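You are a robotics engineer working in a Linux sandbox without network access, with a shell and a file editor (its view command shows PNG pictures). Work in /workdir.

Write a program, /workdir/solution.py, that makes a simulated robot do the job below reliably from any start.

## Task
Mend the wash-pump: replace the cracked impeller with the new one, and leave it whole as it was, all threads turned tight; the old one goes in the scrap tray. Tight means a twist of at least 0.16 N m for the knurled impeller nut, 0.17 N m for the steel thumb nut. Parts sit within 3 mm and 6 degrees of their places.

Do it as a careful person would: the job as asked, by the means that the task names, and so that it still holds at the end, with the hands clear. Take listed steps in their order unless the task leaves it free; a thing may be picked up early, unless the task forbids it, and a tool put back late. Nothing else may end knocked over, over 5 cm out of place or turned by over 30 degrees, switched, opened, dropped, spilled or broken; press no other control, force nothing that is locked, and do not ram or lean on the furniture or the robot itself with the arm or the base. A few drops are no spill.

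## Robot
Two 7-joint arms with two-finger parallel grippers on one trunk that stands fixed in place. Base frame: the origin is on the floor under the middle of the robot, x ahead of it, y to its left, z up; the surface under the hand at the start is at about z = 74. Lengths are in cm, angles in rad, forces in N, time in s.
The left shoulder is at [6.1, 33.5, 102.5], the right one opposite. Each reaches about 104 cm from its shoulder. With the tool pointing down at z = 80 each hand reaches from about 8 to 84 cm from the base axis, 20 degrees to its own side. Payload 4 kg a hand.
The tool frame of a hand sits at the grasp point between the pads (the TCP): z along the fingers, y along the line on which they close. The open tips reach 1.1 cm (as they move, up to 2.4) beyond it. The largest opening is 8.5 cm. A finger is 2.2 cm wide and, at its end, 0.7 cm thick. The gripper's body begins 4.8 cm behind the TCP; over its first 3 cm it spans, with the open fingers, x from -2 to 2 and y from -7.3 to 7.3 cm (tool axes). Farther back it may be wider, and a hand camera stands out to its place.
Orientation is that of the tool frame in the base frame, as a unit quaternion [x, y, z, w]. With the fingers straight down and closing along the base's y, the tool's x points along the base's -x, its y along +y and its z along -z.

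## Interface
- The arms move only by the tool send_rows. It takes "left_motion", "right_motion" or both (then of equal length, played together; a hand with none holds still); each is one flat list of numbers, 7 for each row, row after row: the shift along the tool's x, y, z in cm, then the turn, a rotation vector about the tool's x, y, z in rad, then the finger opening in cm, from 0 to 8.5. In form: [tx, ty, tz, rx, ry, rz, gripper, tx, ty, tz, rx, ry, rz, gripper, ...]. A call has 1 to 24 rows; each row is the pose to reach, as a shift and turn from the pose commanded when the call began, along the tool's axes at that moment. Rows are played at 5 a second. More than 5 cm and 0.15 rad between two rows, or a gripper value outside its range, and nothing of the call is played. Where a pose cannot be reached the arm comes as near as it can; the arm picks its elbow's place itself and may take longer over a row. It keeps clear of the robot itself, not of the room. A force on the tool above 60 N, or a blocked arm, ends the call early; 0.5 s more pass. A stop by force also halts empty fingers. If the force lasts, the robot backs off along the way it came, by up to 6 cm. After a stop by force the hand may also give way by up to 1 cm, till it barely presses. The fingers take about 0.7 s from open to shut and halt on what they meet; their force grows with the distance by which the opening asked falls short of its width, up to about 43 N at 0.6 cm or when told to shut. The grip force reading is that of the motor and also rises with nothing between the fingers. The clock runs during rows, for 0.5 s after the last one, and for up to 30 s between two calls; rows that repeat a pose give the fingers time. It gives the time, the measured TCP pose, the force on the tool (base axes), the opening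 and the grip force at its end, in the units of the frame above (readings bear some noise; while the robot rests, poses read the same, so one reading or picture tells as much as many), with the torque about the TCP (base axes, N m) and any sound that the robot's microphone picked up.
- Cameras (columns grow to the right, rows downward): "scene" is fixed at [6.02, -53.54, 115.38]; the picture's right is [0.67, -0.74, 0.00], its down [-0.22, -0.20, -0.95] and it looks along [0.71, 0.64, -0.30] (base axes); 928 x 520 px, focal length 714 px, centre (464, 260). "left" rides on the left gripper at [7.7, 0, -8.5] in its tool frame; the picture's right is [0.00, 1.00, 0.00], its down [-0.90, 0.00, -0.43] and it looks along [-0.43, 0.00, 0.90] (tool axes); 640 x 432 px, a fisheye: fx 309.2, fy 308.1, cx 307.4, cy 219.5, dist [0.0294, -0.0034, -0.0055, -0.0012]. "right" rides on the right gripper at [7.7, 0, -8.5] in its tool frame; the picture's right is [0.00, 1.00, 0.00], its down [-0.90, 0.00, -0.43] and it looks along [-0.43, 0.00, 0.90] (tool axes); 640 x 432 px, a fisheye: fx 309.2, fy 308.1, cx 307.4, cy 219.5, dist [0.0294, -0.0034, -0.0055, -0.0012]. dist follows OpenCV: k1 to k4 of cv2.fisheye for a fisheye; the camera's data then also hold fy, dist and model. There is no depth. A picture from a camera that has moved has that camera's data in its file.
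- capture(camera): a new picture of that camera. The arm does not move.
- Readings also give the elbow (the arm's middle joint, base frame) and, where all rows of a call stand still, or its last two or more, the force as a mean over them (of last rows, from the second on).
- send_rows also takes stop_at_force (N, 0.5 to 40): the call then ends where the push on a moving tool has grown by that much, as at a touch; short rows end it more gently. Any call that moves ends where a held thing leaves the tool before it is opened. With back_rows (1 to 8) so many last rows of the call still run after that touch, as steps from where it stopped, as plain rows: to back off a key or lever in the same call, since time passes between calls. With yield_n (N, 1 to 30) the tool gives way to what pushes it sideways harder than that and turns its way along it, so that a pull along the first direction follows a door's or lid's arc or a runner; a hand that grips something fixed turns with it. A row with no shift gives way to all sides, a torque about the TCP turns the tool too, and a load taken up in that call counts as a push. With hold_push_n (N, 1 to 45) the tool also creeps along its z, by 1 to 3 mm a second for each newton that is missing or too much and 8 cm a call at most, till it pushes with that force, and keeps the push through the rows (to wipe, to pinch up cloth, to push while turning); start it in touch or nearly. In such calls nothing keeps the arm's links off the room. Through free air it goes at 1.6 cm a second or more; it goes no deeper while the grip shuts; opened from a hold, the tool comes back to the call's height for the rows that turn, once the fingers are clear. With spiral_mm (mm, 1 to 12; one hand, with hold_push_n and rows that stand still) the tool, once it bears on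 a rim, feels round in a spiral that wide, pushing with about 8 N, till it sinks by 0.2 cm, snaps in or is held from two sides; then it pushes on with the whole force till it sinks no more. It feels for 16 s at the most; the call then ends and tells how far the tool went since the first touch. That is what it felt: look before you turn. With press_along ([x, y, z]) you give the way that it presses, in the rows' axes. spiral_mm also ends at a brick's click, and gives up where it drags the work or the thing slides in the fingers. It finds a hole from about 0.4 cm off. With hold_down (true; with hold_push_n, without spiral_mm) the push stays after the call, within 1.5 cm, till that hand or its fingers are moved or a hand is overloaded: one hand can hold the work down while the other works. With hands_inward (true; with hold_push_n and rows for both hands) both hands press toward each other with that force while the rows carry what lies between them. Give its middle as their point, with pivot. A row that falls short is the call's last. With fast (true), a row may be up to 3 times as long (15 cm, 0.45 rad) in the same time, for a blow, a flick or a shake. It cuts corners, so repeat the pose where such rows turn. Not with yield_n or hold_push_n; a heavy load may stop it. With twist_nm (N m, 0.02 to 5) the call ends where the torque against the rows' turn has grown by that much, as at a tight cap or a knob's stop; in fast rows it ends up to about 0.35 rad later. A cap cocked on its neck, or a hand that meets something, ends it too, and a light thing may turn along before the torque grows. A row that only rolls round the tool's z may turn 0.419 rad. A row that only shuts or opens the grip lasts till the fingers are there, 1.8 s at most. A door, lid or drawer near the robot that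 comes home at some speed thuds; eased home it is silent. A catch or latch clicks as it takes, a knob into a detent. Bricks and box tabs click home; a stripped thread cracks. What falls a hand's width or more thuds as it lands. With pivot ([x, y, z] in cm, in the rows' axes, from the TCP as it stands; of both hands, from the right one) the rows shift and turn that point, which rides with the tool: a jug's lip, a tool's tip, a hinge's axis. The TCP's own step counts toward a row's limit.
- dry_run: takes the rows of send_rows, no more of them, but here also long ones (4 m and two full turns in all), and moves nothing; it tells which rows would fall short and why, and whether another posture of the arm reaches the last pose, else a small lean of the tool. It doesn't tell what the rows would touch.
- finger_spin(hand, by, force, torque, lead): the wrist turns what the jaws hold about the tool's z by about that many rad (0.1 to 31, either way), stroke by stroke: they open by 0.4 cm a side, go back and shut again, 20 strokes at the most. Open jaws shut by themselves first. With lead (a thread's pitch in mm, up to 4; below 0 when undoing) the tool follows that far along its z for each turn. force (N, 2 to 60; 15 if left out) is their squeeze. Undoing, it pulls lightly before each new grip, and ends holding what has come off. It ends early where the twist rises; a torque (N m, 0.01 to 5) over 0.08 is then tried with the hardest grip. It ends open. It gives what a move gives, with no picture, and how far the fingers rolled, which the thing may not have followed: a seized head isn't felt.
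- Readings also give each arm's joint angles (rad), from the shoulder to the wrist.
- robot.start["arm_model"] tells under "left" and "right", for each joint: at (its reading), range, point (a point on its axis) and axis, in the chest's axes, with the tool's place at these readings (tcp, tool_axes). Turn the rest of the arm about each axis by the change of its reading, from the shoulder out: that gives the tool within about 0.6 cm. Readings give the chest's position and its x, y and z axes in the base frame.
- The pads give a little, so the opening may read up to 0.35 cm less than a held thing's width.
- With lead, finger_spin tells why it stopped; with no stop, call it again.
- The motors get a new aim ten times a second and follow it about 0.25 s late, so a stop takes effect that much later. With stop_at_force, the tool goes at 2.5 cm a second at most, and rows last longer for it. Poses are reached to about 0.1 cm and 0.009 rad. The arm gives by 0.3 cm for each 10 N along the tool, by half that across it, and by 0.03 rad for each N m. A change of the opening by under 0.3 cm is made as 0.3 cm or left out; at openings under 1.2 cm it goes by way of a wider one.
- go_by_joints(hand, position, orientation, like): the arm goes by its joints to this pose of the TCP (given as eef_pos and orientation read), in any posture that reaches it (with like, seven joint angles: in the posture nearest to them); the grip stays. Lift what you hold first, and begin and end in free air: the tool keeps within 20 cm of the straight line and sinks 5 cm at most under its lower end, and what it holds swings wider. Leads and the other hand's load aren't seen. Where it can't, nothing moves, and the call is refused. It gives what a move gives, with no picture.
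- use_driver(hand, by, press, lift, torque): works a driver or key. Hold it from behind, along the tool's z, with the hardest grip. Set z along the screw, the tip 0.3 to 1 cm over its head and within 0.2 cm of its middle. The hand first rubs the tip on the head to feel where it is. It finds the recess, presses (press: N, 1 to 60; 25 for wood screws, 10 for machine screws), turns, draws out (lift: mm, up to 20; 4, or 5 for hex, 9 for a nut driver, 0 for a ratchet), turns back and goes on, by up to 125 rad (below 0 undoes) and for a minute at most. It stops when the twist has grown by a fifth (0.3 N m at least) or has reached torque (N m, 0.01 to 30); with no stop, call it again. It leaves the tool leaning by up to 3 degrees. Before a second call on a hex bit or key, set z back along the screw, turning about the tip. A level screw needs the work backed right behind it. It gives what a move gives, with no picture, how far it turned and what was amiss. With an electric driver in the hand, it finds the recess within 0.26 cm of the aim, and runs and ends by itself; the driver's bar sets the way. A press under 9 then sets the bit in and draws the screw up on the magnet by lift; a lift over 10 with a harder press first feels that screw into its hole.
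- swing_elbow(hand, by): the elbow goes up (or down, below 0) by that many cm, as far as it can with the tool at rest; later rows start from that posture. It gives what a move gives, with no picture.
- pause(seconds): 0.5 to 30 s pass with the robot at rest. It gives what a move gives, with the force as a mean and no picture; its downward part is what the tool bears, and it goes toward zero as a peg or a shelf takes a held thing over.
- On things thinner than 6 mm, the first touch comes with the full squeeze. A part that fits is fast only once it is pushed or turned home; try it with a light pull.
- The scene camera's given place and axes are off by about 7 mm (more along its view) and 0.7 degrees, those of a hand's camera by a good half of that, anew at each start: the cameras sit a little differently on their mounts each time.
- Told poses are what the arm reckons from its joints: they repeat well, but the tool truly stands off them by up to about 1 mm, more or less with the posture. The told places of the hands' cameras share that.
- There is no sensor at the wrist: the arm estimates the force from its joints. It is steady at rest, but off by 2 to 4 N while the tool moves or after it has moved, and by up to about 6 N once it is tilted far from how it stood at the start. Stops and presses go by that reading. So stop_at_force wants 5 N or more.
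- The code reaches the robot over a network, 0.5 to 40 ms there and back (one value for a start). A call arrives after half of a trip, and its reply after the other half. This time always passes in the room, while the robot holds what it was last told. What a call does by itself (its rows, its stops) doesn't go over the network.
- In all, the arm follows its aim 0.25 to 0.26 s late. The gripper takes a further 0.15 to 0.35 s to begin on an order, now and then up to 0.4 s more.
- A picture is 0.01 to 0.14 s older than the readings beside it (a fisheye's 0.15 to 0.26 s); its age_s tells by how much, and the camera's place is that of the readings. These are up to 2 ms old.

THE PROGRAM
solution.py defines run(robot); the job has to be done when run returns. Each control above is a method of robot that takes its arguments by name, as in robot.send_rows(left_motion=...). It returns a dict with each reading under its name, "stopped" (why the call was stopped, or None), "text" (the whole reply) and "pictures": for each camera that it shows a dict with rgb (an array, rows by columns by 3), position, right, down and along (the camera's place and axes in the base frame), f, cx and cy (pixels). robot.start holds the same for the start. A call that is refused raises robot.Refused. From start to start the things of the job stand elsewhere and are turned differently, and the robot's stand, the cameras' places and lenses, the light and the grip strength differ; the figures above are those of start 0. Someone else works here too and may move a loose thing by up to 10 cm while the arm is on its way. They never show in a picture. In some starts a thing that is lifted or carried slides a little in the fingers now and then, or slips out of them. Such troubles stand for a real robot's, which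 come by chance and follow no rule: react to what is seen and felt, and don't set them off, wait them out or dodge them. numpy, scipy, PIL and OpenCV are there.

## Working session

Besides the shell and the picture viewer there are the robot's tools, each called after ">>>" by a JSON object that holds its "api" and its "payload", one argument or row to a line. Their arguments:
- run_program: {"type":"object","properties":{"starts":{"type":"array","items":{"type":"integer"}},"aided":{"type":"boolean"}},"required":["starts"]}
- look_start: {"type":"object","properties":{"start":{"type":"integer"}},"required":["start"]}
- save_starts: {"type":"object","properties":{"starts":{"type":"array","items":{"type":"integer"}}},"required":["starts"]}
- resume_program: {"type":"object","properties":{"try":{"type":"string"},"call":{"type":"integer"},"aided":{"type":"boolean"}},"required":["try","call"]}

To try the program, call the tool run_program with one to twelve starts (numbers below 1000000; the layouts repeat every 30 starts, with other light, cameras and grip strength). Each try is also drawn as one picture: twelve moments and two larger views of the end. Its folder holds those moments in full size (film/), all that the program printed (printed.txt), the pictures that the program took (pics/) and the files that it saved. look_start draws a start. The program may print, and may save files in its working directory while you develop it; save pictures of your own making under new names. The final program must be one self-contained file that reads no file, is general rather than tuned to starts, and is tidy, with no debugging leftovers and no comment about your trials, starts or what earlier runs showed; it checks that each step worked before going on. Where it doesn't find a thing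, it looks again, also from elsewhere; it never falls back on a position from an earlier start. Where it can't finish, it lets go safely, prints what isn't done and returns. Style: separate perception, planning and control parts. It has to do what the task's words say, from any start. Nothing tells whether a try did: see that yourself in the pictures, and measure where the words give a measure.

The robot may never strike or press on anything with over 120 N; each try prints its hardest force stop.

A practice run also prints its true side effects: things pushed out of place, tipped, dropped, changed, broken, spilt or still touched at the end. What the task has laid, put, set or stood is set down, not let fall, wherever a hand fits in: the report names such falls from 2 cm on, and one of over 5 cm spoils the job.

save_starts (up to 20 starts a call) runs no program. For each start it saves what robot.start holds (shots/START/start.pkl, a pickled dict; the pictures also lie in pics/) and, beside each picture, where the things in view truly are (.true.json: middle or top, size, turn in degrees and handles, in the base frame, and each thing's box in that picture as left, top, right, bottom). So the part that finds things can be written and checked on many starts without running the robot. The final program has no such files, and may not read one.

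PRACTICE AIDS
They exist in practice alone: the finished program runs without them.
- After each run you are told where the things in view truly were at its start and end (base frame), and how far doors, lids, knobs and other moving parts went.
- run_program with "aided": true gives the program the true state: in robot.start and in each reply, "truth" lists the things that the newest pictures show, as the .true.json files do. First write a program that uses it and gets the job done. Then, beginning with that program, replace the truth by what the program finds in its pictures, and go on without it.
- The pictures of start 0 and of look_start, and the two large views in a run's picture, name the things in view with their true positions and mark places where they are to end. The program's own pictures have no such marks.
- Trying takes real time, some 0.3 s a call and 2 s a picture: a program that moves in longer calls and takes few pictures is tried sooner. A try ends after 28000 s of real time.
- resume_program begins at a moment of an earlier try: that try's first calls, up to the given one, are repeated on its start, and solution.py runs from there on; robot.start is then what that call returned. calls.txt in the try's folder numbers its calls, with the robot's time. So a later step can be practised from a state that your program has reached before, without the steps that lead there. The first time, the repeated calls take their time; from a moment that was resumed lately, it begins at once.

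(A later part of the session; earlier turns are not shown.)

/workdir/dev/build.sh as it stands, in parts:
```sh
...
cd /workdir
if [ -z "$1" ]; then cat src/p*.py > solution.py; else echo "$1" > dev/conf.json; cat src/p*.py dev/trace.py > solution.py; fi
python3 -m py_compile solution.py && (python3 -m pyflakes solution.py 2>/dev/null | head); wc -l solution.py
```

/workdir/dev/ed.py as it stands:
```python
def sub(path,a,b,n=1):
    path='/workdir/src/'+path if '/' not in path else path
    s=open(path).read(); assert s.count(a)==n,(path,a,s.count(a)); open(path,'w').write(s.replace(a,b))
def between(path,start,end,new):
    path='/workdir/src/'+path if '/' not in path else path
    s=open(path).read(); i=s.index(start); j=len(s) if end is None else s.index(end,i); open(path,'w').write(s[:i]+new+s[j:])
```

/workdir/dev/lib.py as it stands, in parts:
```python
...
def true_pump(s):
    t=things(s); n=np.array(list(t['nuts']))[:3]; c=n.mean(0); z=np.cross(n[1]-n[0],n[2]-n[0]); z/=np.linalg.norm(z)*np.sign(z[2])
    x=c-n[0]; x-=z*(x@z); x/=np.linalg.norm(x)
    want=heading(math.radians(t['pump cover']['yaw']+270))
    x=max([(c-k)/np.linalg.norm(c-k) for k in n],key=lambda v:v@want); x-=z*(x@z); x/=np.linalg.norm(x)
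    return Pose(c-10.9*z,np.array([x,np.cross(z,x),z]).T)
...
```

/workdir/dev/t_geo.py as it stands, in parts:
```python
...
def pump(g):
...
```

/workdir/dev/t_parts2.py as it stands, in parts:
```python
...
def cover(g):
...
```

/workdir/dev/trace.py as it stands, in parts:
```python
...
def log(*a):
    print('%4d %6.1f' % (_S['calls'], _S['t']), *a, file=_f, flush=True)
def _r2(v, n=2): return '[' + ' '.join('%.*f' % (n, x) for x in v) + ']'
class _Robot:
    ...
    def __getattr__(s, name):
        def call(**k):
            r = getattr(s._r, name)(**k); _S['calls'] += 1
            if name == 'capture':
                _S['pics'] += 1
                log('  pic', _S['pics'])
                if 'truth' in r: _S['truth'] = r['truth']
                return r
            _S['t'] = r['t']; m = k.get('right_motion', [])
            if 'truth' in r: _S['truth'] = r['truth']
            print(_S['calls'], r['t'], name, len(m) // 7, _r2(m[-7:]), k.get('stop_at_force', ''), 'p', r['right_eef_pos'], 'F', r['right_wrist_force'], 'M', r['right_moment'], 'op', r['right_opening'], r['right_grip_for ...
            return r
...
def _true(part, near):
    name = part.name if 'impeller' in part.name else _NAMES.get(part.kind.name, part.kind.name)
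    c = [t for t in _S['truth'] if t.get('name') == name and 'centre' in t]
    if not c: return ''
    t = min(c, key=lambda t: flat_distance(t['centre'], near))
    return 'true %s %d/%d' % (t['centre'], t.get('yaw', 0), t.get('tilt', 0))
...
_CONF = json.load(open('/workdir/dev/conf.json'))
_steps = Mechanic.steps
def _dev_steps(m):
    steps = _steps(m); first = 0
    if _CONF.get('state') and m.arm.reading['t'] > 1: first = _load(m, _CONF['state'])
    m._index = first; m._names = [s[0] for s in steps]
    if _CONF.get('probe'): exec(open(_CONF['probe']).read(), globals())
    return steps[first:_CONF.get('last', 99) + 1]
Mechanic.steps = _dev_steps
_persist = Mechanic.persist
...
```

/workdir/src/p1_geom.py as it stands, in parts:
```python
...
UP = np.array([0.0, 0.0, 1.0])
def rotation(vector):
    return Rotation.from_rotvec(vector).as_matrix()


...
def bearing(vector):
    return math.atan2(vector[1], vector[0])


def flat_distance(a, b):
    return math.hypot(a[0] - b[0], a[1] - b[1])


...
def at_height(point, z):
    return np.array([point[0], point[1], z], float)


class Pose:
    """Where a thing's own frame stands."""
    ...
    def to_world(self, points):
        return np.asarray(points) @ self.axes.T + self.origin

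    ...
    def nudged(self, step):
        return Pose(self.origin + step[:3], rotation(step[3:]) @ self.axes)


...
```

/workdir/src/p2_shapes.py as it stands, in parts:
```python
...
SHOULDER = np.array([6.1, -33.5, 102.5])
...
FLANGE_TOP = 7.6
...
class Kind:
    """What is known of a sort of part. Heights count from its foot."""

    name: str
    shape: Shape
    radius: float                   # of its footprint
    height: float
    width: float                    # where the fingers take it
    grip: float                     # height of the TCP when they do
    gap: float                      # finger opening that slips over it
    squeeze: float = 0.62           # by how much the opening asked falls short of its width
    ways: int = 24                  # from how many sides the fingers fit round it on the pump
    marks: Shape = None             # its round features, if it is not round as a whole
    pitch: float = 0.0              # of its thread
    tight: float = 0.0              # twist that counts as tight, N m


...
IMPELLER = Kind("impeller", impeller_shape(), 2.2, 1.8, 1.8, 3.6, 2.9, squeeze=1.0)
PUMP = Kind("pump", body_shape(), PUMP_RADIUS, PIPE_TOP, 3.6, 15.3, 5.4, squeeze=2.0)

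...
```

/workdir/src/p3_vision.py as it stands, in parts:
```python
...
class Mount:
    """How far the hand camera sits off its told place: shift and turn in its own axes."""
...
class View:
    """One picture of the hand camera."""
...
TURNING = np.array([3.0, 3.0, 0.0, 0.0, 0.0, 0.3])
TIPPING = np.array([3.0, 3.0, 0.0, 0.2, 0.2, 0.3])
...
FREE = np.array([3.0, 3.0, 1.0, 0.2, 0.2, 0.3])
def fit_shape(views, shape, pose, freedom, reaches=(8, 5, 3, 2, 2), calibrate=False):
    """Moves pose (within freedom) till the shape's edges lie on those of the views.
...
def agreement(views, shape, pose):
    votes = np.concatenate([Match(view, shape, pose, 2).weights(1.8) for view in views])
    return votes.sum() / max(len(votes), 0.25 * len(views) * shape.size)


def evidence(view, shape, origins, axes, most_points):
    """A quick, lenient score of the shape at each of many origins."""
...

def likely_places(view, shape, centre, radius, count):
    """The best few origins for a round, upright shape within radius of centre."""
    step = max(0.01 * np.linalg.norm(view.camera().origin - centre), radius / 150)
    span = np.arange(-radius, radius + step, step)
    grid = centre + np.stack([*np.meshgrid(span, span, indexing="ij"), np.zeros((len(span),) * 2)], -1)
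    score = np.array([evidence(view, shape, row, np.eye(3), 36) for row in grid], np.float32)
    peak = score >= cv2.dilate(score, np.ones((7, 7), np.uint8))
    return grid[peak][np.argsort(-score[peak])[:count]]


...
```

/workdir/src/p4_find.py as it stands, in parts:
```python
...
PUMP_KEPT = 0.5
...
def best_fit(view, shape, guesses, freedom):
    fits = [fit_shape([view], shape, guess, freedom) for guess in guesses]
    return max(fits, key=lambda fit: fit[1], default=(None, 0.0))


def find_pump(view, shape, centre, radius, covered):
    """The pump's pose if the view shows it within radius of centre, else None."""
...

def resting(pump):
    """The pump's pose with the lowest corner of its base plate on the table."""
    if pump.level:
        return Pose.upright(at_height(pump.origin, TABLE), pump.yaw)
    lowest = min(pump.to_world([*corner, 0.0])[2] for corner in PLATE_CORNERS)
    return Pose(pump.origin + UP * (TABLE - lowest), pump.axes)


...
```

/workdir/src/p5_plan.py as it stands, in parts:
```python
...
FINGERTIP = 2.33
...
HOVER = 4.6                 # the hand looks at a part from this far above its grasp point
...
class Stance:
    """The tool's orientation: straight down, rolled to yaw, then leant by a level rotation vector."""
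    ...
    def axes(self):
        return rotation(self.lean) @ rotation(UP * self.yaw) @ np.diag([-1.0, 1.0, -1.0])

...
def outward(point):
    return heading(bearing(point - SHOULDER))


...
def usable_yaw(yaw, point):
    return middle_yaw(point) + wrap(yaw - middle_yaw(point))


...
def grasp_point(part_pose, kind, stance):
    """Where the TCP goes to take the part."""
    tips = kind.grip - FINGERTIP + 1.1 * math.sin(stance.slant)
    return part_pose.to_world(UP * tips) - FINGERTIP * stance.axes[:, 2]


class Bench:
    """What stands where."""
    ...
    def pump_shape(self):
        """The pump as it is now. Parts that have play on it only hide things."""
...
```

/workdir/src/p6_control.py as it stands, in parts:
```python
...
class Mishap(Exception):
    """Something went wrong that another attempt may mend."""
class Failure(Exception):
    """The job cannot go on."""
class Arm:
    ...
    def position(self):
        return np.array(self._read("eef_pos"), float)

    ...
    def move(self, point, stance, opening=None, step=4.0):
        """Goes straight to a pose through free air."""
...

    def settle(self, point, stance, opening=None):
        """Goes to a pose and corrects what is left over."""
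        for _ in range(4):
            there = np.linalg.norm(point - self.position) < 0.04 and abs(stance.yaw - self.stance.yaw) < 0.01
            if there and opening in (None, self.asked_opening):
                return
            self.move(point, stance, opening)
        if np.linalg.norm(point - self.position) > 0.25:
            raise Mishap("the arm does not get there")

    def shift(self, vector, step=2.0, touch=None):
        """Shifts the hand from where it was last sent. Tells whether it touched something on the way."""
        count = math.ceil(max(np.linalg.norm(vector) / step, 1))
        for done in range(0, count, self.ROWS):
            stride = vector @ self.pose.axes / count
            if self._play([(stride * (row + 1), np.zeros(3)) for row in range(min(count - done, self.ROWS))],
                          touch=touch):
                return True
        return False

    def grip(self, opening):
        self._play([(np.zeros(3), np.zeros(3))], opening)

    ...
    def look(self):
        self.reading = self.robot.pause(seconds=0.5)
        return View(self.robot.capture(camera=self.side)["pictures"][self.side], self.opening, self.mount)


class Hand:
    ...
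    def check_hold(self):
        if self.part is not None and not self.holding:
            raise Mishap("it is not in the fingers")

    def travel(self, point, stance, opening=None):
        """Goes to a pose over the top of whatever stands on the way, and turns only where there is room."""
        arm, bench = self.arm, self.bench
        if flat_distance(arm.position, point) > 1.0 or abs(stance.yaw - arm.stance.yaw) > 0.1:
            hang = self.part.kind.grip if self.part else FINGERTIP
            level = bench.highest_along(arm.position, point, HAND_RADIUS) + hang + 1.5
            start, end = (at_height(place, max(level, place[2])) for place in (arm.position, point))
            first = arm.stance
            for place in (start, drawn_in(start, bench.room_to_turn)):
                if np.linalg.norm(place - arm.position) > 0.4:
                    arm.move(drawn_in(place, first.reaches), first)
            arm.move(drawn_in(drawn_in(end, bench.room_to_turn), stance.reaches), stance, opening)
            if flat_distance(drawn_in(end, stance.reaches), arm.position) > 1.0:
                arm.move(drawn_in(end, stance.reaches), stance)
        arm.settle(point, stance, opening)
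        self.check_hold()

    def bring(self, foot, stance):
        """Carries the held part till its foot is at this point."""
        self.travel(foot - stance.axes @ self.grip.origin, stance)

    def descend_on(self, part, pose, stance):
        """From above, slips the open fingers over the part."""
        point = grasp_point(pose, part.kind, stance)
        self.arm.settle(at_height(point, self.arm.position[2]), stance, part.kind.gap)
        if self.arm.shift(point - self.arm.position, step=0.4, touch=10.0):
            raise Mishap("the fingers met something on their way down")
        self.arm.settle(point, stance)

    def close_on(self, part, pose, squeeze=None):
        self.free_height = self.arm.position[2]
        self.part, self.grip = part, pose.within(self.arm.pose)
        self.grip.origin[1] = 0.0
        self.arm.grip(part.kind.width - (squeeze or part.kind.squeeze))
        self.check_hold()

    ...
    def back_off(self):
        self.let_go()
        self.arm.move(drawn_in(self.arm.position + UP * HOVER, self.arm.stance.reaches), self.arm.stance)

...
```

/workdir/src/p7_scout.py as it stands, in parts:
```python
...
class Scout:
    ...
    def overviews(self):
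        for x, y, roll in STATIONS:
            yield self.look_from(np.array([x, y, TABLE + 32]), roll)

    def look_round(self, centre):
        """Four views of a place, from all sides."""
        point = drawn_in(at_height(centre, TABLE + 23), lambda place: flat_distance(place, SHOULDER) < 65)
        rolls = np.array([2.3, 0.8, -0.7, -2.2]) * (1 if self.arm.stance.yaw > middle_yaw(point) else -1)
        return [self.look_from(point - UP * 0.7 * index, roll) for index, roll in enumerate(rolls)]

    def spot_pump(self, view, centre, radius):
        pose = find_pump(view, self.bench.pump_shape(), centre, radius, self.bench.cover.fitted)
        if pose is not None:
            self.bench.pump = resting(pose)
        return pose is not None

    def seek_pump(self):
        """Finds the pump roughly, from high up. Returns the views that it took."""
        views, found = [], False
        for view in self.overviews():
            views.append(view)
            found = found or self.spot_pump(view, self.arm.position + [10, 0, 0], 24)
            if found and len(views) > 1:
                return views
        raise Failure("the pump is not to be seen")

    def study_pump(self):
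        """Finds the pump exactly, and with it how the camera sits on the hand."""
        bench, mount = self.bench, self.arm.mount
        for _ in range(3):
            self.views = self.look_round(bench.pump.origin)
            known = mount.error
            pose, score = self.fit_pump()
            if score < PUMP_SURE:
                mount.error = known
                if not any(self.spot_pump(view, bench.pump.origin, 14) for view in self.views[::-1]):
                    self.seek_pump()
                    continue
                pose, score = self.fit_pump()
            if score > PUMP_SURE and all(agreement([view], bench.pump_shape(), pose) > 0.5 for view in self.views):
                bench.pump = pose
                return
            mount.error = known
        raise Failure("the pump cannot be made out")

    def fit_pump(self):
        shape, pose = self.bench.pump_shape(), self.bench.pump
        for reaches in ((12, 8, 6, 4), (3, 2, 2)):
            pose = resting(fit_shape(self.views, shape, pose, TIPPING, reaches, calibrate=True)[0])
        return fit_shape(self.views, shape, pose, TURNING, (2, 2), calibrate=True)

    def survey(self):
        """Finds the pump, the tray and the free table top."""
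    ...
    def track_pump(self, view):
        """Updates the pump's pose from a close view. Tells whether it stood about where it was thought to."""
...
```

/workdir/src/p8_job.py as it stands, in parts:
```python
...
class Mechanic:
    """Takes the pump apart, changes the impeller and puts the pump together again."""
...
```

```bash
cd /workdir; cat dev/t_cal.py; cat dev/data.py; sed -n 55,64p runs/013_start2/rows.txt | cut -c1-260
```

```text
exec(open('/workdir/dev/lib.py').read())
np.set_printoptions(precision=3,suppress=True,linewidth=150)
b=Bench(); sh=b.pump_shape()
for run,last,guess in (('013_start3',195,Pose.upright([59.3,-14.9,74],math.radians(-122))),('013_start2',49,Pose.upright([68.4,-21.9,74],math.radians(174))),('013_start2',86,Pose.upright([68.6,-22.6,74],math.radians(169)))):
    c=piccalls(run); i=c.index(last); vs=runviews(run,c[i-3:i+1]); p=guess
    for k in range(5):
        p,s=fit_shape(vs,sh,p,TURNING,(12,8,6,4) if k==0 else (3,2,2),True)
        print(run,k,p.origin,'%.2f %.2f'%(math.degrees(p.yaw),s),vs[0].mount.error,[round(agreement([v],sh,p),2) for v in vs])
    print([fit_shape([v],sh,p,TURNING)[0].origin[:2]-p.origin[:2] for v in vs])
    if run=='013_start3': sheet([overlay(v,[(sh,p)],2,rad=130) for v in vs],2)
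import json,glob,os,numpy as np
from PIL import Image
def pic(path):
    d=json.load(open(path[:-4]+'.json')); d['rgb']=np.array(Image.open(path).convert('RGB')); d['path']=path; return d
def survey(n):
    log=json.load(open('/workdir/data/%d/log.json'%n)); out={}
    ps=[p for p in sorted(glob.glob('/workdir/data/%d/pics/*.png'%n)) if not os.path.basename(p).startswith('000')]
    for l,p in zip(log,ps):
        d=pic(p); assert np.allclose(d['position'],l['cam'],atol=0.02); d['log']=l; out[l['tag']]=d
    return out
def things(s):
    t={}
    for d in s.values():
        for x in d['log']['truth']: 
            if x['name']=='steel thumb nut': t.setdefault('nuts',{})[tuple(x['centre'])]=1
            else: t[x['name']]=x
    return t
64 81.2 send_rows 2 [0.08 0.02 -4.60 -0.00 0.00 0.00 5.40]  p [67.75, -22.65, 94.18] F [0.0, -1.2, 3.3] M [0.21, -0.02, 0.15] op 5.44 0.1 q7 -0.278  
65 84.9 send_rows 16 [-0.12 0.13 -2.82 -0.02 -0.02 2.12 8.50]  p [67.6, -22.76, 96.92] F [-1.0, -0.6, 3.2] M [-0.04, -0.14, 0.0] op 8.52 0.0 q7 -2.218  
66 85.6 send_rows 1 [0.04 -0.01 -0.08 0.00 0.00 -0.00 8.50]  p [67.67, -22.85, 97.09] F [1.1, -0.1, 3.5] M [-0.08, 0.13, -0.04] op 8.52 0.0 q7 -2.215  
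67 86.3 send_rows 1 [-0.02 0.08 0.09 -0.00 0.00 -0.00 8.50]  p [67.61, -22.75, 96.97] F [2.0, -1.5, 2.8] M [0.12, 0.24, 0.1] op 8.52 0.1 q7 -2.215  
68 87.0 send_rows 1 [0.05 -0.01 -0.03 -0.00 0.00 -0.00 8.50]  p [67.55, -22.84, 97.0] F [-0.9, -1.7, 3.2] M [0.13, -0.15, 0.15] op 8.52 0.1 q7 -2.215  
69 87.7 send_rows 1 [-0.06 -0.03 -0.00 0.01 -0.01 -0.00 8.50]  p [67.61, -22.77, 96.96] F [0.3, -0.5, 3.6] M [-0.07, -0.03, 0.07] op 8.52 0.1 q7 -2.215  
70 88.7 pause 0 []  p [67.61, -22.76, 96.97] F [0.2, -0.6, 3.5] M [-0.06, -0.05, 0.07] op 8.52 0.1 q7 -2.215  
72 91.5 send_rows 11 [0.04 -0.00 0.67 -0.00 0.00 -1.50 8.50]  p [67.61, -22.84, 96.31] F [-0.2, -1.1, 2.1] M [0.11, -0.06, -0.01] op 8.52 0.1 q7 -0.82  
73 92.2 send_rows 1 [-0.03 -0.03 0.01 -0.00 -0.00 0.00 8.50]  p [67.55, -22.76, 96.31] F [0.3, -0.7, 2.0] M [0.14, 0.03, -0.04] op 8.52 0.0 q7 -0.82  
74 93.0 send_rows 1 [0.06 0.02 0.01 -0.00 -0.00 0.00 8.50]  p [67.61, -22.82, 96.29] F [-0.4, -2.6, 3.2] M [0.47, -0.07, -0.01] op 8.52 0.0 q7 -0.826  
```

```bash
cd /workdir; cat > dev/t_cal2.py <<'E'
exec(open('/workdir/dev/lib.py').read())
np.set_printoptions(precision=2,suppress=True,linewidth=150)
rng=np.random.default_rng(int(sys.argv[1]))
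def old(vs,sh,pose):
    for reaches in ((12, 8, 6, 4), (3, 2, 2)):
        pose = resting(fit_shape(vs, sh, pose, TIPPING, reaches, calibrate=True)[0])
    return fit_shape(vs, sh, pose, TURNING, (2, 2), calibrate=True)
def new(vs,sh,pose):
    sight=[(v,find_pump(v,sh,pose.origin,5,True)) for v in vs]; sight=[(v,p) for v,p in sight if p is not None]
    if len(sight)<2: return pose,-len(sight)
    rows=np.vstack([np.hstack([np.eye(2),-v.told.axes[:2]]) for v,_ in sight]+[0.05*np.eye(5)[2:],[[0,0,*vs[0].told.axes[2]]]])
    seen=[p.to_world(UP*FLANGE_TOP) for _,p in sight]
    rise=np.mean([resting(p).origin[2]-p.origin[2] for _,p in sight])
    x=np.linalg.lstsq(rows,np.concatenate([s[:2] for s in seen]+[np.zeros(3),[rise]]),rcond=None)[0]
    m=vs[0].mount; m.error=m.error+np.r_[x[2:],0,0,0]
    p=sight[0][1]; pose=resting(Pose(p.origin+at_height(x[:2]-seen[0][:2],0),p.axes))
    for reaches in ((8,6,4,3),(3,2,2)):
        pose = resting(fit_shape(vs, sh, pose, TIPPING, reaches, calibrate=True)[0])
    pose,s=fit_shape(vs, sh, pose, TURNING, (2, 2), calibrate=True)
    return pose,s
for n in range(int(sys.argv[2]),int(sys.argv[3])):
    s=survey(n); m=Mount(); b=Bench(); sh=b.pump_shape(); true=resting(true_pump(s))
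    vs=[View(s[t],8.5,m) for t in ('c0','c1','c2','c3')]
    ref=true
    for k in range(3): ref,rs=old(vs,sh,ref)
    e0=m.error.copy(); out=[]
    d=rng.normal(size=6)*Mount.SPREAD*1.1
    g=Pose(ref.origin+at_height(rng.normal(size=2)*0.6,0),ref.axes)
    for f in (old,new):
        m.error=e0+d; t=time.time(); p,sc=f(vs,sh,g)
        out.append('%s %.2f err %.2f %.1fs'%(f.__name__,sc,flat_distance(p.to_world(UP*11),ref.to_world(UP*11)),time.time()-t))
    print(n,'ref %.2f'%rs,'vs true',(ref.to_world(UP*11)-true.to_world(UP*11))[:2],'d',d[:3],*out,flush=True)
E
(OMP_NUM_THREADS=1 python3 dev/t_cal2.py 1 0 15 > /tmp/a.txt 2>&1 &  OMP_NUM_THREADS=1 python3 dev/t_cal2.py 2 15 30 > /tmp/b.txt 2>&1; wait); cat /tmp/a.txt /tmp/b.txt
```

```text
0 ref 0.71 vs true [0.07 0.09] d [0.15 0.36 0.15] old 0.40 err 0.34 0.4s new 0.71 err 0.00 7.2s
1 ref 0.75 vs true [-0.01  0.05] d [0.16 0.13 0.01] old 0.75 err 0.00 0.3s new 0.75 err 0.00 6.9s
2 ref 0.71 vs true [-0.    0.12] d [ 0.02 -0.13 -0.34] old 0.26 err 0.58 0.3s new 0.71 err 0.00 7.2s
3 ref 0.72 vs true [-0.05  0.13] d [-1.19 -0.83 -0.08] old 0.25 err 1.47 0.3s new 0.72 err 0.00 7.1s
4 ref 0.73 vs true [-0.07  0.04] d [-0.17  0.9   0.28] old 0.36 err 0.04 0.3s new 0.73 err 0.00 7.2s
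5 ref 0.73 vs true [-0.02  0.02] d [-0.54 -0.3  -0.03] old 0.73 err 0.00 0.3s new 0.73 err 0.00 7.5s
6 ref 0.76 vs true [-0.05  0.03] d [0.26 0.39 0.14] old 0.31 err 0.60 0.3s new 0.76 err 0.00 8.3s
7 ref 0.76 vs true [-0.  -0.1] d [ 0.4  -0.01 -0.55] old 0.37 err 0.35 0.3s new 0.76 err 0.00 10.3s
8 ref 0.76 vs true [-0.07 -0.09] d [ 0.09 -0.21  0.1 ] old 0.51 err 0.17 0.3s new 0.76 err 0.00 7.0s
9 ref 0.76 vs true [-0.01 -0.03] d [-0.36  0.33  0.11] old 0.76 err 0.00 0.3s new 0.76 err 0.00 6.7s
10 ref 0.73 vs true [-0.1   0.02] d [ 0.34  0.09 -0.72] old 0.73 err 0.00 0.3s new 0.73 err 0.00 6.3s
11 ref 0.75 vs true [-0.1   0.05] d [0.2  0.21 0.39] old 0.12 err 1.34 0.3s new 0.75 err 0.00 6.4s
12 ref 0.73 vs true [ 0.07 -0.09] d [-0.06  0.01 -0.63] old 0.73 err 0.00 0.3s new 0.73 err 0.00 6.4s
13 ref 0.74 vs true [ 0.01 -0.06] d [ 0.54  0.17 -0.39] old 0.36 err 0.54 0.3s new 0.74 err 0.00 6.5s
14 ref 0.73 vs true [0.03 0.02] d [-0.08  0.37  0.01] old 0.46 err 0.24 0.3s new 0.73 err 0.00 6.5s
15 ref 0.74 vs true [0.04 0.11] d [ 0.08 -0.23 -0.18] old 0.74 err 0.00 0.3s new 0.74 err 0.00 7.2s
16 ref 0.74 vs true [-0.01  0.03] d [ 0.12 -0.24  0.43] old 0.74 err 0.00 0.3s new 0.74 err 0.00 6.8s
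17 ref 0.76 vs true [ 0.1  -0.03] d [ 0.24 -0.27  0.06] old 0.76 err 0.00 0.3s new 0.76 err 0.00 6.4s
18 ref 0.76 vs true [-0.01  0.06] d [-0.44  0.34  0.9 ] old 0.16 err 0.50 0.3s new 0.76 err 0.00 7.0s
19 ref 0.74 vs true [0.06 0.1 ] d [0.47 0.32 0.09] old 0.42 err 0.36 0.3s new 0.74 err 0.00 6.9s
20 ref 0.73 vs true [ 0.11 -0.03] d [ 0.11  0.79 -0.34] old 0.25 err 0.79 0.3s new -1.00 err 0.81 11.2s
21 ref 0.72 vs true [0.1  0.02] d [-0.82  0.5   0.46] old 0.21 err 0.82 0.3s new 0.72 err 0.00 6.4s
22 ref 0.73 vs true [-0.01  0.09] d [ 1.04  0.12 -0.12] old 0.16 err 0.14 0.3s new 0.73 err 0.00 6.2s
23 ref 0.74 vs true [0.02 0.06] d [ 0.29 -0.47 -0.67] old 0.35 err 0.37 0.3s new 0.74 err 0.00 6.3s
24 ref 0.70 vs true [ 0.09 -0.01] d [-0.33  0.21 -0.03] old 0.69 err 0.01 0.3s new 0.70 err 0.00 6.3s
25 ref 0.73 vs true [-0.07 -0.  ] d [-0.12 -0.3   0.39] old 0.73 err 0.00 0.3s new 0.73 err 0.00 6.4s
26 ref 0.74 vs true [0.06 0.11] d [ 0.5  -0.37  0.63] old 0.74 err 0.00 0.3s new 0.74 err 0.00 6.4s
27 ref 0.72 vs true [-0.04  0.03] d [-0.19 -0.31 -0.3 ] old 0.45 err 0.26 0.3s new -1.00 err 0.60 10.6s
28 ref 0.69 vs true [-0.05  0.04] d [0.28 1.08 0.14] old 0.25 err 1.00 0.3s new 0.69 err 0.00 6.4s
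29 ref 0.72 vs true [-0.08  0.02] d [ 0.16 -0.87  0.4 ] old 0.38 err 0.37 0.3s new 0.72 err 0.00 6.6s
```

```bash
cd /workdir; python3 - <<'E'
exec(open('/workdir/dev/ed.py').read())
sub('p3_vision.py','''def likely_places(view, shape, centre, radius, count):
    """The best few origins for a round, upright shape within radius of centre."""
''','''def likely_places(view, shape, centre, radius, count, axes=np.eye(3), most_points=36):
    """The best few origins for a shape with these axes within radius of centre."""
''')
sub('p3_vision.py','evidence(view, shape, row, np.eye(3), 36)','evidence(view, shape, row, axes, most_points)')
sub('p4_find.py','''def resting(pump):''','''def refind(view, shape, pose, freedom):
    """The best fit of a shape that stands within a few centimetres of pose, turned about the same."""
    places = likely_places(view, shape, pose.origin, 3.0, 4, pose.axes, 200)
    return best_fit(view, shape, [Pose(place, pose.axes) for place in places], freedom)


def calibrate_on(views, shape, pose):
    """Fits the pump and the camera's mount to views from all sides. Returns the pose and its worst score."""
    fits = [(view, *refind(view, shape, pose, FREE)) for view in views]
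    sightings = [(view, alone) for view, alone, score in fits if score > PUMP_KEPT]
    if len(sightings) < 2:
        return pose, 0.0
    middles = [alone.to_world(UP * FLANGE_TOP)[:2] for _, alone in sightings]
    rise = np.mean([resting(alone).origin[2] - alone.origin[2] for _, alone in sightings])
    rows = [np.hstack([np.eye(2), -view.told.axes[:2]]) for view, _ in sightings]
    rows += [[0, 0, *views[0].told.axes[2]], 0.05 * np.eye(5)[2:]]
    solution = np.linalg.lstsq(np.vstack(rows), np.concatenate([*middles, [rise, 0, 0, 0]]), rcond=None)[0]
    views[0].mount.error = views[0].mount.error + [*solution[2:], 0, 0, 0]
    pose = sightings[0][1].nudged([*solution[:2] - middles[0], 0, 0, 0, 0])
    for reaches in ((8, 6, 4, 3), (3, 2, 2)):
        pose = fit_shape(views, shape, resting(pose), TIPPING, reaches, calibrate=True)[0]
    pose = fit_shape(views, shape, resting(pose), TURNING, (2, 2), calibrate=True)[0]
    return pose, min(agreement([view], shape, pose) for view in views)


def resting(pump):''')
s=open('dev/t_cal2.py').read()
i=s.index('def new('); j=s.index('for n in range(int')
s=s[:i]+'def new(vs,sh,pose): return calibrate_on(vs,sh,pose)\n'+s[j:]
s=s.replace("g=Pose(ref.origin+at_height(rng.normal(size=2)*0.6,0),ref.axes)","g=Pose(ref.origin+at_height(rng.normal(size=2)*0.6,0),rotation(rng.normal(size=3)*[0.02,0.02,0.03])@ref.axes)").replace("for f in (old,new):","for f in (new,):")
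open('dev/t_cal2.py','w').write(s)
E
(OMP_NUM_THREADS=1 python3 dev/t_cal2.py 1 0 15 > /tmp/a.txt 2>&1 &  OMP_NUM_THREADS=1 python3 dev/t_cal2.py 2 15 30 > /tmp/b.txt 2>&1; wait); cat /tmp/a.txt /tmp/b.txt | sed 's/vs true.*\] d/d/'
```

```text
0 ref 0.71 d [0.15 0.36 0.15] new 0.67 err 0.00 1.3s
1 ref 0.75 d [ 0.24 -0.32 -0.07] new 0.72 err 0.00 1.3s
2 ref 0.71 d [ 0.57  0.44 -1.19] new 0.00 err 0.35 1.0s
3 ref 0.72 d [0.9  0.28 0.29] new 0.68 err 0.00 1.3s
4 ref 0.73 d [-0.04  0.04  0.02] new 0.71 err 0.00 1.3s
5 ref 0.73 d [-0.47  0.4  -0.01] new 0.69 err 0.00 1.3s
6 ref 0.76 d [ 0.1   0.33 -0.73] new 0.74 err 0.00 1.1s
7 ref 0.76 d [-0.65 -0.05 -0.2 ] new 0.75 err 0.00 1.1s
8 ref 0.76 d [0.2  0.21 0.39] new 0.75 err 0.00 1.1s
9 ref 0.76 d [ 0.15 -0.29  0.38] new 0.73 err 0.00 1.2s
10 ref 0.73 d [-0.3   0.06 -0.08] new 0.71 err 0.00 1.3s
11 ref 0.75 d [-0.67 -1.09  0.27] new 0.74 err 0.00 1.3s
12 ref 0.73 d [-0.18  0.12 -0.08] new 0.69 err 0.00 1.2s
13 ref 0.74 d [-0.02  0.23 -0.19] new 0.70 err 0.00 1.1s
14 ref 0.73 d [-0.17  0.72 -0.52] new 0.71 err 0.00 1.4s
15 ref 0.74 d [ 0.08 -0.23 -0.18] new 0.70 err 0.00 1.2s
16 ref 0.74 d [-0.14 -0.14 -0.35] new 0.70 err 0.00 1.2s
17 ref 0.76 d [ 0.15  0.18 -0.44] new 0.73 err 0.00 1.1s
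18 ref 0.76 d [0.32 0.09 0.12] new 0.75 err 0.00 1.1s
19 ref 0.74 d [-0.25  0.43 -0.1 ] new 0.69 err 0.00 1.1s
20 ref 0.73 d [0.44 1.04 0.12] new 0.71 err 0.00 1.1s
21 ref 0.72 d [-0.67 -1.07  0.53] new 0.71 err 0.00 1.1s
22 ref 0.73 d [0.78 0.16 0.18] new 0.70 err 0.00 1.2s
23 ref 0.74 d [ 0.5  -0.37  0.63] new 0.70 err 0.00 1.1s
24 ref 0.70 d [-0.36 -0.69 -0.12] new 0.68 err 0.00 1.2s
25 ref 0.73 d [ 0.43 -0.42  0.16] new 0.72 err 0.00 1.2s
26 ref 0.74 d [-0.02 -0.07  0.32] new 0.71 err 0.00 1.2s
27 ref 0.72 d [ 0.58 -0.36  0.24] new 0.71 err 0.00 1.2s
28 ref 0.69 d [ 0.16 -0.69  0.29] new 0.67 err 0.00 1.1s
29 ref 0.72 d [ 0.01 -0.14  0.12] new 0.70 err 0.00 1.1s
```

```bash
cd /workdir; python3 - <<'E'
exec(open('/workdir/dev/ed.py').read())
between('p7_scout.py','    def spot_pump(','    def survey(','''    def seek_pump(self):
        """Finds the pump roughly, from high up. Returns the views that it took."""
        bench, views, pose = self.bench, [], None
        for view in self.overviews():
            views.append(view)
            pose = pose or find_pump(view, bench.pump_shape(), self.arm.position + [10, 0, 0], 24, bench.cover.fitted)
            if pose is not None and len(views) > 1:
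                bench.pump = resting(pose)
                return views
        raise Failure("the pump is not to be seen")

    def study_pump(self):
        """Finds the pump exactly, and with it how the camera sits on the hand."""
        bench = self.bench
        for _ in range(4):
            centre = bench.pump.origin
            self.views = self.look_round(centre)
            if not self.fit_pump():
                self.seek_pump()
            elif flat_distance(bench.pump.origin, centre) < 3.0:
                return
        raise Failure("the pump cannot be made out")

    def fit_pump(self):
        bench, mount = self.bench, self.arm.mount
        shape, known = bench.pump_shape(), mount.error
        sightings = (find_pump(view, shape, bench.pump.origin, 14, bench.cover.fitted) for view in self.views)
        for guess in filter(None, chain([bench.pump], sightings)):
            pose, score = calibrate_on(self.views, shape, guess)
            if score > PUMP_KEPT:
                bench.pump = pose
                return True
            mount.error = known
        return False

''')
sub('p6_control.py','''        arm.settle(point, stance, opening)
        self.check_hold()

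    def bring(self, foot, stance):
        """Carries the held part till its foot is at this point."""
        self.travel(foot - stance.axes @ self.grip.origin, stance)
''','''        arm.settle(point, stance, opening, within=0.3)
        self.check_hold()

    def bring(self, foot, stance):
        """Carries the held part till its foot is at this point."""
        point = foot - stance.axes @ self.grip.origin
        self.travel(point, stance)
        self.arm.settle(point, stance)
''')
between('p6_control.py','    def settle(','    def shift(','''    def settle(self, point, stance, opening=None, within=0.06):
        """Goes to a pose and corrects what is left over."""
        for _ in range(4):
            there = np.linalg.norm(point - self.position) < within and abs(stance.yaw - self.stance.yaw) < within / 4
            if there and opening in (None, self.asked_opening):
                return
            self.move(point, stance, opening)
        if np.linalg.norm(point - self.position) > within + 0.2:
            raise Mishap("the arm does not get there")

''')
sub('p2_shapes.py','''    ways: int = 24 ''','''    bite: float = 0.0               # how far the tips of leaning fingers reach past its axis
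    ways: int = 24 ''')
sub('p2_shapes.py','5.4, squeeze=2.0)','5.4, squeeze=2.0, bite=1.3)')
sub('p5_plan.py','''    tips = kind.grip - FINGERTIP + 1.1 * math.sin(stance.slant)
    return part_pose.to_world(UP * tips) - FINGERTIP * stance.axes[:, 2]''','''    ahead = FINGERTIP - kind.bite
    height = kind.grip - ahead + (1.1 - kind.bite) * math.sin(stance.slant)
    return part_pose.to_world(UP * height) - ahead * stance.axes[:, 2]''')
sub('dev/trace.py','''    steps = _steps(m); first = 0
''','''    if _CONF.get('probe'): exec(open(_CONF['probe']).read(), globals())
    steps = _steps(m); first = 0
''')
sub('dev/trace.py','''    if _CONF.get('probe'): exec(open(_CONF['probe']).read(), globals())
    return steps''','''    return steps''')
sub('dev/trace.py',"""'q7', r['right_joint angles'][6],""","""'q', _r2(r['right_joint angles']).replace(' ', ','),""")
E
cat > dev/q_lift.py <<'E'
def _probe(m, pump):
    bench, hand, arm = m.bench, m.hand, m.arm
    for lean, swing in ((0.45, 0), (0.75, 0), (1.05, 0)):
        p = bench.pump
        stance = Stance(usable_yaw(bearing(p.origin - SHOULDER) + math.pi, p.origin), np.cross(outward(p.origin), UP) * lean)
        hand.travel(grasp_point(p, PUMP, stance) + UP * HOVER, stance, PUMP.gap)
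        m.scout.track_pump(arm.look())
        hand.descend_on(pump, bench.pump, stance)
        hand.close_on(pump, bench.pump)
        z0 = arm.position[2]; n = 0
        log('LEAN', lean, 'dist %.1f' % flat_distance(p.origin, SHOULDER), 'elbow', arm.reading['right_elbow'], 'F', arm.reading['right_wrist_force'])
        try:
            for n in range(1, 5):
                arm.shift(UP * 0.7, step=0.35); r = arm.reading
                log(' up %.1f dz %.2f' % (0.7 * n, arm.position[2] - z0), r['right_eef_pos'], 'F', r['right_wrist_force'], 'M', r['right_moment'], 'slant %.3f' % arm.stance.slant, 'op', r['right_opening'], r['right_joint angles'], r['right_elbow'])
                if 0.7 * n - (arm.position[2] - z0) > 1.3: break
            arm.look(); log(_true(pump, p.origin))
            arm.shift(-UP * 0.7 * n, step=0.3)
        except Mishap as e: log('mishap', e)
        hand.back_off()
Mechanic.make_room = _probe
E
dev/build.sh '{"last":1,"probe":"/workdir/dev/q_lift.py"}'
python3 - <<'E'
exec(open('/workdir/dev/lib.py').read())
for n in range(30):
    s=survey(n); p=true_pump(s); print(n,'%.0f'%flat_distance(p.origin,SHOULDER),'%.0f'%math.degrees(p.tilt),end=' | ')
E
```

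```text
1794 solution.py
0 68 7 | 1 57 0 | 2 64 0 | 3 61 7 | 4 66 0 | 5 60 0 | 6 68 3 | 7 65 9 | 8 61 6 | 9 59 0 | 10 64 0 | 11 67 0 | 12 65 0 | 13 69 0 | 14 66 0 | 15 64 0 | 16 69 0 | 17 64 0 | 18 61 7 | 19 69 6 | 20 64 9 | 21 65 0 | 22 59 3 | 23 69 0 | 24 63 0 | 25 69 0 | 26 67 0 | 27 67 10 | 28 67 0 | 29 66 9 | 
```

>>> {"api": "run_program", "payload": {
  "starts": [13,19],
  "aided": true
}}

```text
start 13: the program ran to its end; ended at 80 s after 71 calls; force stops 0; side effects: none; picture: runs/014_start13/film.png
truly, at the start (base frame, cm): wash pump motor middle [71.0, -10.9, 80.0], turned -98.0 degrees; new impeller middle [69.6, -22.9, 74.9], turned -67.0 degrees; diffuser ring middle [71.0, -10.9, 82.6], turned -98.0 degrees; pump cover middle [71.2, -11.0, 86.2], turned -98.0 degrees; steel thumb nut middle [76.7, -11.8, 84.9], turned -98.0 degrees; steel thumb nut middle [68.8, -5.6, 84.9], turned -98.0 degrees; steel thumb nut middle [67.4, -15.5, 84.9], turned -98.0 degrees; scrap top [70.1, 17.3, 74.4], turned -123.0 degrees; scrap tray middle [70.1, 17.3, 75.4], turned -123.0 degrees
truly, at the end (base frame, cm): wash pump motor middle [71.0, -10.9, 80.0], turned -98.0 degrees; new impeller middle [69.6, -22.9, 74.9], turned -67.0 degrees; diffuser ring middle [71.0, -10.9, 82.6], turned -98.0 degrees; pump cover middle [71.2, -11.0, 86.2], turned -98.0 degrees; steel thumb nut middle [76.7, -11.8, 84.9], turned -98.0 degrees; steel thumb nut middle [68.8, -5.6, 84.9], turned -98.0 degrees; steel thumb nut middle [67.4, -15.5, 84.9], turned -98.0 degrees; scrap top [70.1, 17.3, 74.4], turned -123.0 degrees
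Trying again (the arm does not get there).
Trying again (the arm does not get there).
Trying again (the arm does not get there).
Trying again (the arm does not get there).
Trying again (the arm does not get there).
Trying again (the arm does not get there).
Stopped: the arm does not get there.
Not done: look over the table; make room for the work.

start 19: the program ran to its end; ended at 165 s after 107 calls; force stops 0; side effects: none; picture: runs/014_start19/film.png
truly, at the start (base frame, cm): wash pump motor middle [75.3, -24.7, 80.7], turned -116.0 degrees; new impeller middle [71.5, -30.8, 74.9], turned -97.0 degrees; diffuser ring middle [75.4, -24.4, 83.3], turned -116.0 degrees; pump cover middle [75.8, -24.2, 86.9], turned -116.0 degrees; steel thumb nut middle [80.7, -26.8, 85.6], turned -116.0 degrees; steel thumb nut middle [75.1, -18.5, 85.0], turned -116.0 degrees; steel thumb nut middle [70.7, -27.5, 86.1], turned -116.0 degrees; scrap top [71.9, 10.2, 74.4], turned -82.0 degrees; scrap tray middle [71.9, 10.2, 75.4], turned -82.0 degrees
truly, at the end (base frame, cm): wash pump motor middle [73.8, -22.6, 80.6], turned -104.0 degrees; new impeller middle [71.3, -30.2, 74.9], turned -96.0 degrees; diffuser ring middle [73.9, -22.3, 83.3], turned -104.0 degrees; pump cover middle [74.2, -22.0, 86.8], turned -104.0 degrees; steel thumb nut middle [79.5, -23.5, 85.5], turned -104.0 degrees; steel thumb nut middle [72.3, -16.5, 85.0], turned -104.0 degrees; steel thumb nut middle [69.9, -26.2, 86.0], turned -104.0 degrees; scrap top [71.9, 10.2, 74.4], turned -82.0 degrees
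The pump is mended.
```

```bash
cd /workdir; cut -c1-260 runs/014_start19/trace.txt | grep -v ' pic '; head -14 runs/014_start13/rows.txt | cut -c1-250
```

```text
   0    0.0 == STEP 0 look over the table (0 s)
  27   50.0   fit calibrate_on score 0.73 moved [-0.04 0.04 0.00] 0.0
  27   50.0   fit calibrate_on score 0.73 moved [-0.00 0.00 0.00] 0.1
  27   50.0   fit calibrate_on score 0.73 moved [0.00 0.00 0.00] 0.0
  27   50.0 study_pump  -> None P[75.05 -25.20 74.82] 154.0/6.0 true [75.3, -24.7, 80.7] -116/6 mount [-0.051 0.051 -0.224 0.007 -0.000 0.002]
  27   50.0 seek_tray  -> None P[72.12 10.49 74.00] 97.2/0.0
  27   50.0 == STEP 1 make room for the work (61 s)
  30   56.5   fit track_pump score 0.74 moved [-0.12 -0.00 0.00] -0.0
  30   56.5 track_pump  -> True P[74.94 -25.20 74.82] 154.0/6.0 true [75.3, -24.7, 80.7] -116/6
  33   61.5 close_on pump P[74.94 -25.20 74.82] 154.0/6.0 -> None p[75.17, -23.95, 89.88] F[-0.9, -0.4, 1.9] op 3.6 44.9 true [75.3, -24.7, 80.7] -116/6
  33   61.5 LEAN 0.45 dist 69.5 elbow [34.31, -26.98, 133.0] F [-0.9, -0.4, 1.9]
  34   62.4  up 0.7 dz 0.01 [75.14, -23.95, 89.89] F [1.6, 0.4, -6.6] M [-0.38, -0.3, -0.14] slant 0.442 op 3.6 [0.225, 0.757, 0.164, 1.321, -0.161, 0.63, 0.105] [34.39, -27.01, 132.99]
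  35   63.3  up 1.4 dz 0.26 [74.91, -24.19, 90.14] F [-0.3, -2.2, -17.0] M [-0.37, 0.09, -0.22] slant 0.433 op 3.44 [0.223, 0.754, 0.166, 1.316, -0.161, 0.651, 0.101] [34.31, -27.09, 133.11]
  36   64.2  up 2.1 dz 0.26 [74.91, -24.17, 90.14] F [-0.1, -3.5, -17.2] M [-0.29, -0.15, -0.17] slant 0.428 op 3.44 [0.225, 0.756, 0.166, 1.309, -0.159, 0.658, 0.099] [34.32, -27.11, 133.0]
  38   65.2 true [75.0, -24.6, 80.8] -110/6
  41   69.9 back_off  -> None p[75.15, -23.92, 94.49] F[-0.5, 0.2, -0.6] op 5.39 0.1 true [74.7, -24.4, 80.7] -109/6
  44   72.0   fit track_pump score 0.15 moved [-0.09 0.03 0.00] 0.0
  57   89.7   fit calibrate_on score 0.73 moved [-0.01 -0.01 0.00] 0.0
  57   89.7   fit calibrate_on score 0.73 moved [-0.00 0.00 0.00] 0.0
  57   89.7   fit calibrate_on score 0.73 moved [0.00 0.00 0.00] -0.0
  57   89.7 study_pump  -> None P[74.59 -24.96 74.84] 161.0/6.1 true [74.7, -24.4, 80.7] -109/6 mount [-0.054 0.046 -0.246 0.007 0.000 0.002]
  57   89.7 track_pump  -> False P[74.59 -24.96 74.84] 161.0/6.1 true [74.7, -24.4, 80.7] -109/6
  68  108.5 close_on pump P[74.59 -24.96 74.84] 161.0/6.1 -> None p[74.33, -23.72, 89.71] F[-1.5, -2.2, 0.7] op 3.53 44.6 true [74.7, -24.4, 80.7] -109/6
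  68  108.5 LEAN 0.75 dist 69.3 elbow [32.0, -28.92, 135.29] F [-1.5, -2.2, 0.7]
  69  109.5  up 0.7 dz 0.01 [74.32, -23.71, 89.72] F [0.6, -2.3, -10.0] M [-0.59, -0.22, -0.25] slant 0.745 op 3.53 [0.194, 0.675, 0.072, 1.71, -0.661, 0.016, 0.627] [31.89, -28.49, 135.29]
  70  110.4  up 1.4 dz 0.23 [74.22, -23.63, 89.94] F [0.5, -2.2, -18.9] M [-0.42, 0.07, -0.02] slant 0.735 op 3.41 [0.202, 0.67, 0.089, 1.702, -0.654, 0.047, 0.627] [31.69, -28.29, 135.39]
  71  111.3  up 2.1 dz 0.34 [74.2, -23.58, 90.05] F [0.1, -2.0, -20.2] M [-0.22, 0.0, -0.03] slant 0.729 op 3.35 [0.208, 0.667, 0.101, 1.696, -0.654, 0.063, 0.62] [31.6, -28.09, 135.51]
  73  112.3 true [74.4, -23.9, 80.9] -106/5
  76  118.2 back_off  -> None p[74.41, -23.6, 94.23] F[0.0, 0.3, 0.3] op 5.42 0.1 true [74.1, -23.7, 80.7] -105/6
  79  120.4   fit track_pump score 0.10 moved [-0.03 -0.03 0.00] -0.7
  92  138.5   fit calibrate_on score 0.73 moved [0.01 -0.00 0.00] 0.1
  92  138.5   fit calibrate_on score 0.73 moved [0.00 -0.00 0.00] -0.0
  92  138.5   fit calibrate_on score 0.74 moved [0.00 0.00 0.00] -0.0
  92  138.5 study_pump  -> None P[74.04 -24.18 74.81] 165.2/5.9 true [74.1, -23.7, 80.7] -105/6 mount [-0.067 0.045 -0.241 0.007 0.001 -0.001]
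  92  138.5 track_pump  -> False P[74.04 -24.18 74.81] 165.2/5.9 true [74.1, -23.7, 80.7] -105/6
  97  151.1 close_on pump P[74.04 -24.18 74.81] 165.2/5.9 -> None p[73.53, -22.98, 89.4] F[-1.0, -0.7, 2.1] op 3.47 45.1 true [74.1, -23.7, 80.7] -105/6
  97  151.1 LEAN 1.05 dist 69.0 elbow [36.89, -43.22, 129.21] F [-1.0, -0.7, 2.1]
  98  152.1  up 0.7 dz 0.04 [73.58, -23.02, 89.44] F [1.3, -1.7, -11.3] M [-0.78, 0.03, -0.2] slant 1.041 op 3.44 [-0.293, 0.883, -0.693, 1.95, -0.471, -0.745, 0.803] [36.69, -42.98, 129.5]
  99  152.9  up 1.4 dz 0.40 [73.5, -22.98, 89.8] F [-0.4, -1.8, -18.6] M [-0.47, 0.3, -0.16] slant 1.031 op 3.35 [-0.297, 0.867, -0.695, 1.946, -0.485, -0.719, 0.806] [36.2, -43.0, 129.99]
 100  153.9  up 2.1 dz 0.74 [73.51, -22.93, 90.14] F [0.2, -0.7, -25.5] M [0.01, -0.03, -0.15] slant 1.033 op 3.32 [-0.307, 0.864, -0.703, 1.948, -0.478, -0.71, 0.794] [35.99, -43.22, 130.11]
 102  154.9 true [73.9, -22.9, 81.2] -104/3
 105  159.4 back_off  -> None p[73.57, -23.03, 94.04] F[0.3, 0.1, 0.8] op 5.42 0.0 true [73.8, -22.6, 80.6] -104/6
 107  164.9 == END (302 s)
1 2.7 send_rows 0 []  p [38.83, -24.7, 110.55] F [0.9, -0.5, 0.0] M [-0.02, 0.07, 0.14] op 8.53 0.0 q [2.20,-0.52,1.34,1.63,0.50,1.63,2.29]  
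2 4.2 send_rows 5 [-17.21 -7.24 4.56 0.00 0.00 0.22 8.50]  p [56.03, -31.95, 106.0] F [0.7, 0.1, -1.2] M [0.0, 0.31, 0.11] op 8.53 0.1 q [2.51,-0.78,1.76,1.24,0.77,1.69,2.35]  
3 5.3 pause 0 []  p [56.08, -31.96, 105.99] F [0.2, -0.3, 0.2] M [0.1, 0.16, 0.02] op 8.53 0.1 q [2.51,-0.77,1.76,1.24,0.77,1.68,2.35]  
5 9.5 send_rows 8 [6.51 29.24 -0.14 -0.00 0.00 -0.23 8.50]  p [56.08, -9.25, 106.17] F [1.2, 0.5, 0.2] M [-0.03, 0.2, -0.01] op 8.53 0.1 q [3.06,-0.97,1.56,0.99,1.05,1.89,2.10]  right hand out of reach, approached as far as the arm can: row 7 (row 7:
6 10.2 send_rows 2 [0.41 7.24 0.23 0.01 -0.00 -0.06 8.50]  p [56.12, -9.17, 106.2] F [0.9, -0.8, -0.3] M [0.1, 0.13, 0.0] op 8.53 0.0 q [3.06,-0.97,1.57,0.99,1.05,1.89,2.10]  right hand out of reach, approached as far as the arm can: row 1 (row 1: jo
7 11.0 send_rows 2 [0.46 7.15 0.24 0.01 -0.00 -0.06 8.50]  p [56.17, -9.08, 106.18] F [-1.0, -1.6, 0.6] M [0.17, -0.16, -0.02] op 8.53 0.0 q [3.06,-0.97,1.56,0.99,1.05,1.88,2.09]  right hand out of reach, approached as far as the arm can: row 1 (row 
8 11.7 send_rows 2 [0.55 7.06 0.28 0.01 0.00 -0.07 8.50]  p [56.27, -9.01, 106.21] F [-0.1, -2.1, 1.3] M [0.18, -0.01, -0.04] op 8.53 0.0 q [3.06,-0.97,1.56,0.99,1.05,1.88,2.09]  right hand out of reach, approached as far as the arm can: row 1 (row 1
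9 12.4 send_rows 2 [0.66 6.98 0.31 0.01 0.00 -0.07 8.50]  p [56.26, -9.01, 106.19] F [-0.2, -2.1, 1.3] M [0.18, -0.02, -0.04] op 8.53 0.0 q [3.06,-0.97,1.56,0.99,1.05,1.88,2.09]  right hand out of reach, approached as far as the arm can: row 1 (row 1
10 13.2 send_rows 2 [0.64 6.98 0.29 0.01 0.00 -0.07 8.50]  p [56.3, -8.93, 106.32] F [0.7, -0.2, -0.8] M [-0.03, 0.25, 0.1] op 8.53 0.1 q [3.06,-0.97,1.56,0.99,1.05,1.87,2.09]  right hand out of reach, approached as far as the arm can: row 1 (row 1: 
11 13.9 send_rows 1 [0.00 0.00 0.00 0.00 0.00 0.00 8.50]  p [56.31, -8.93, 106.31] F [0.6, -0.3, -0.9] M [-0.01, 0.23, 0.1] op 8.53 0.0 q [3.06,-0.97,1.56,0.99,1.05,1.87,2.09]  
12 14.6 send_rows 2 [-0.03 0.09 -4.60 0.00 0.00 0.00 8.50]  p [56.36, -8.97, 106.71] F [2.0, 2.0, -1.7] M [-0.27, 0.39, 0.07] op 8.53 0.1 q [3.06,-0.97,1.56,0.98,1.05,1.88,2.09]  right hand out of reach, approached as far as the arm can: row 1 (row 1
13 15.4 send_rows 0 []  p [56.37, -8.98, 106.68] F [2.0, 0.1, -0.8] M [-0.03, 0.4, 0.06] op 8.53 0.0 q [3.06,-0.97,1.56,0.98,1.05,1.88,2.09]  
14 17.9 send_rows 6 [-0.93 -23.02 0.21 0.02 0.01 0.16 8.50]  p [55.91, -31.93, 106.04] F [-0.2, 2.7, 1.4] M [-0.41, 0.22, -0.1] op 8.53 0.0 q [2.50,-0.91,1.50,1.24,0.95,1.82,2.21]  
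15 18.9 pause 0 []  p [55.91, -31.93, 106.03] F [-0.2, 2.5, 1.4] M [-0.39, 0.23, -0.1] op 8.53 0.0 q [2.50,-0.91,1.50,1.24,0.95,1.82,2.21]  
```

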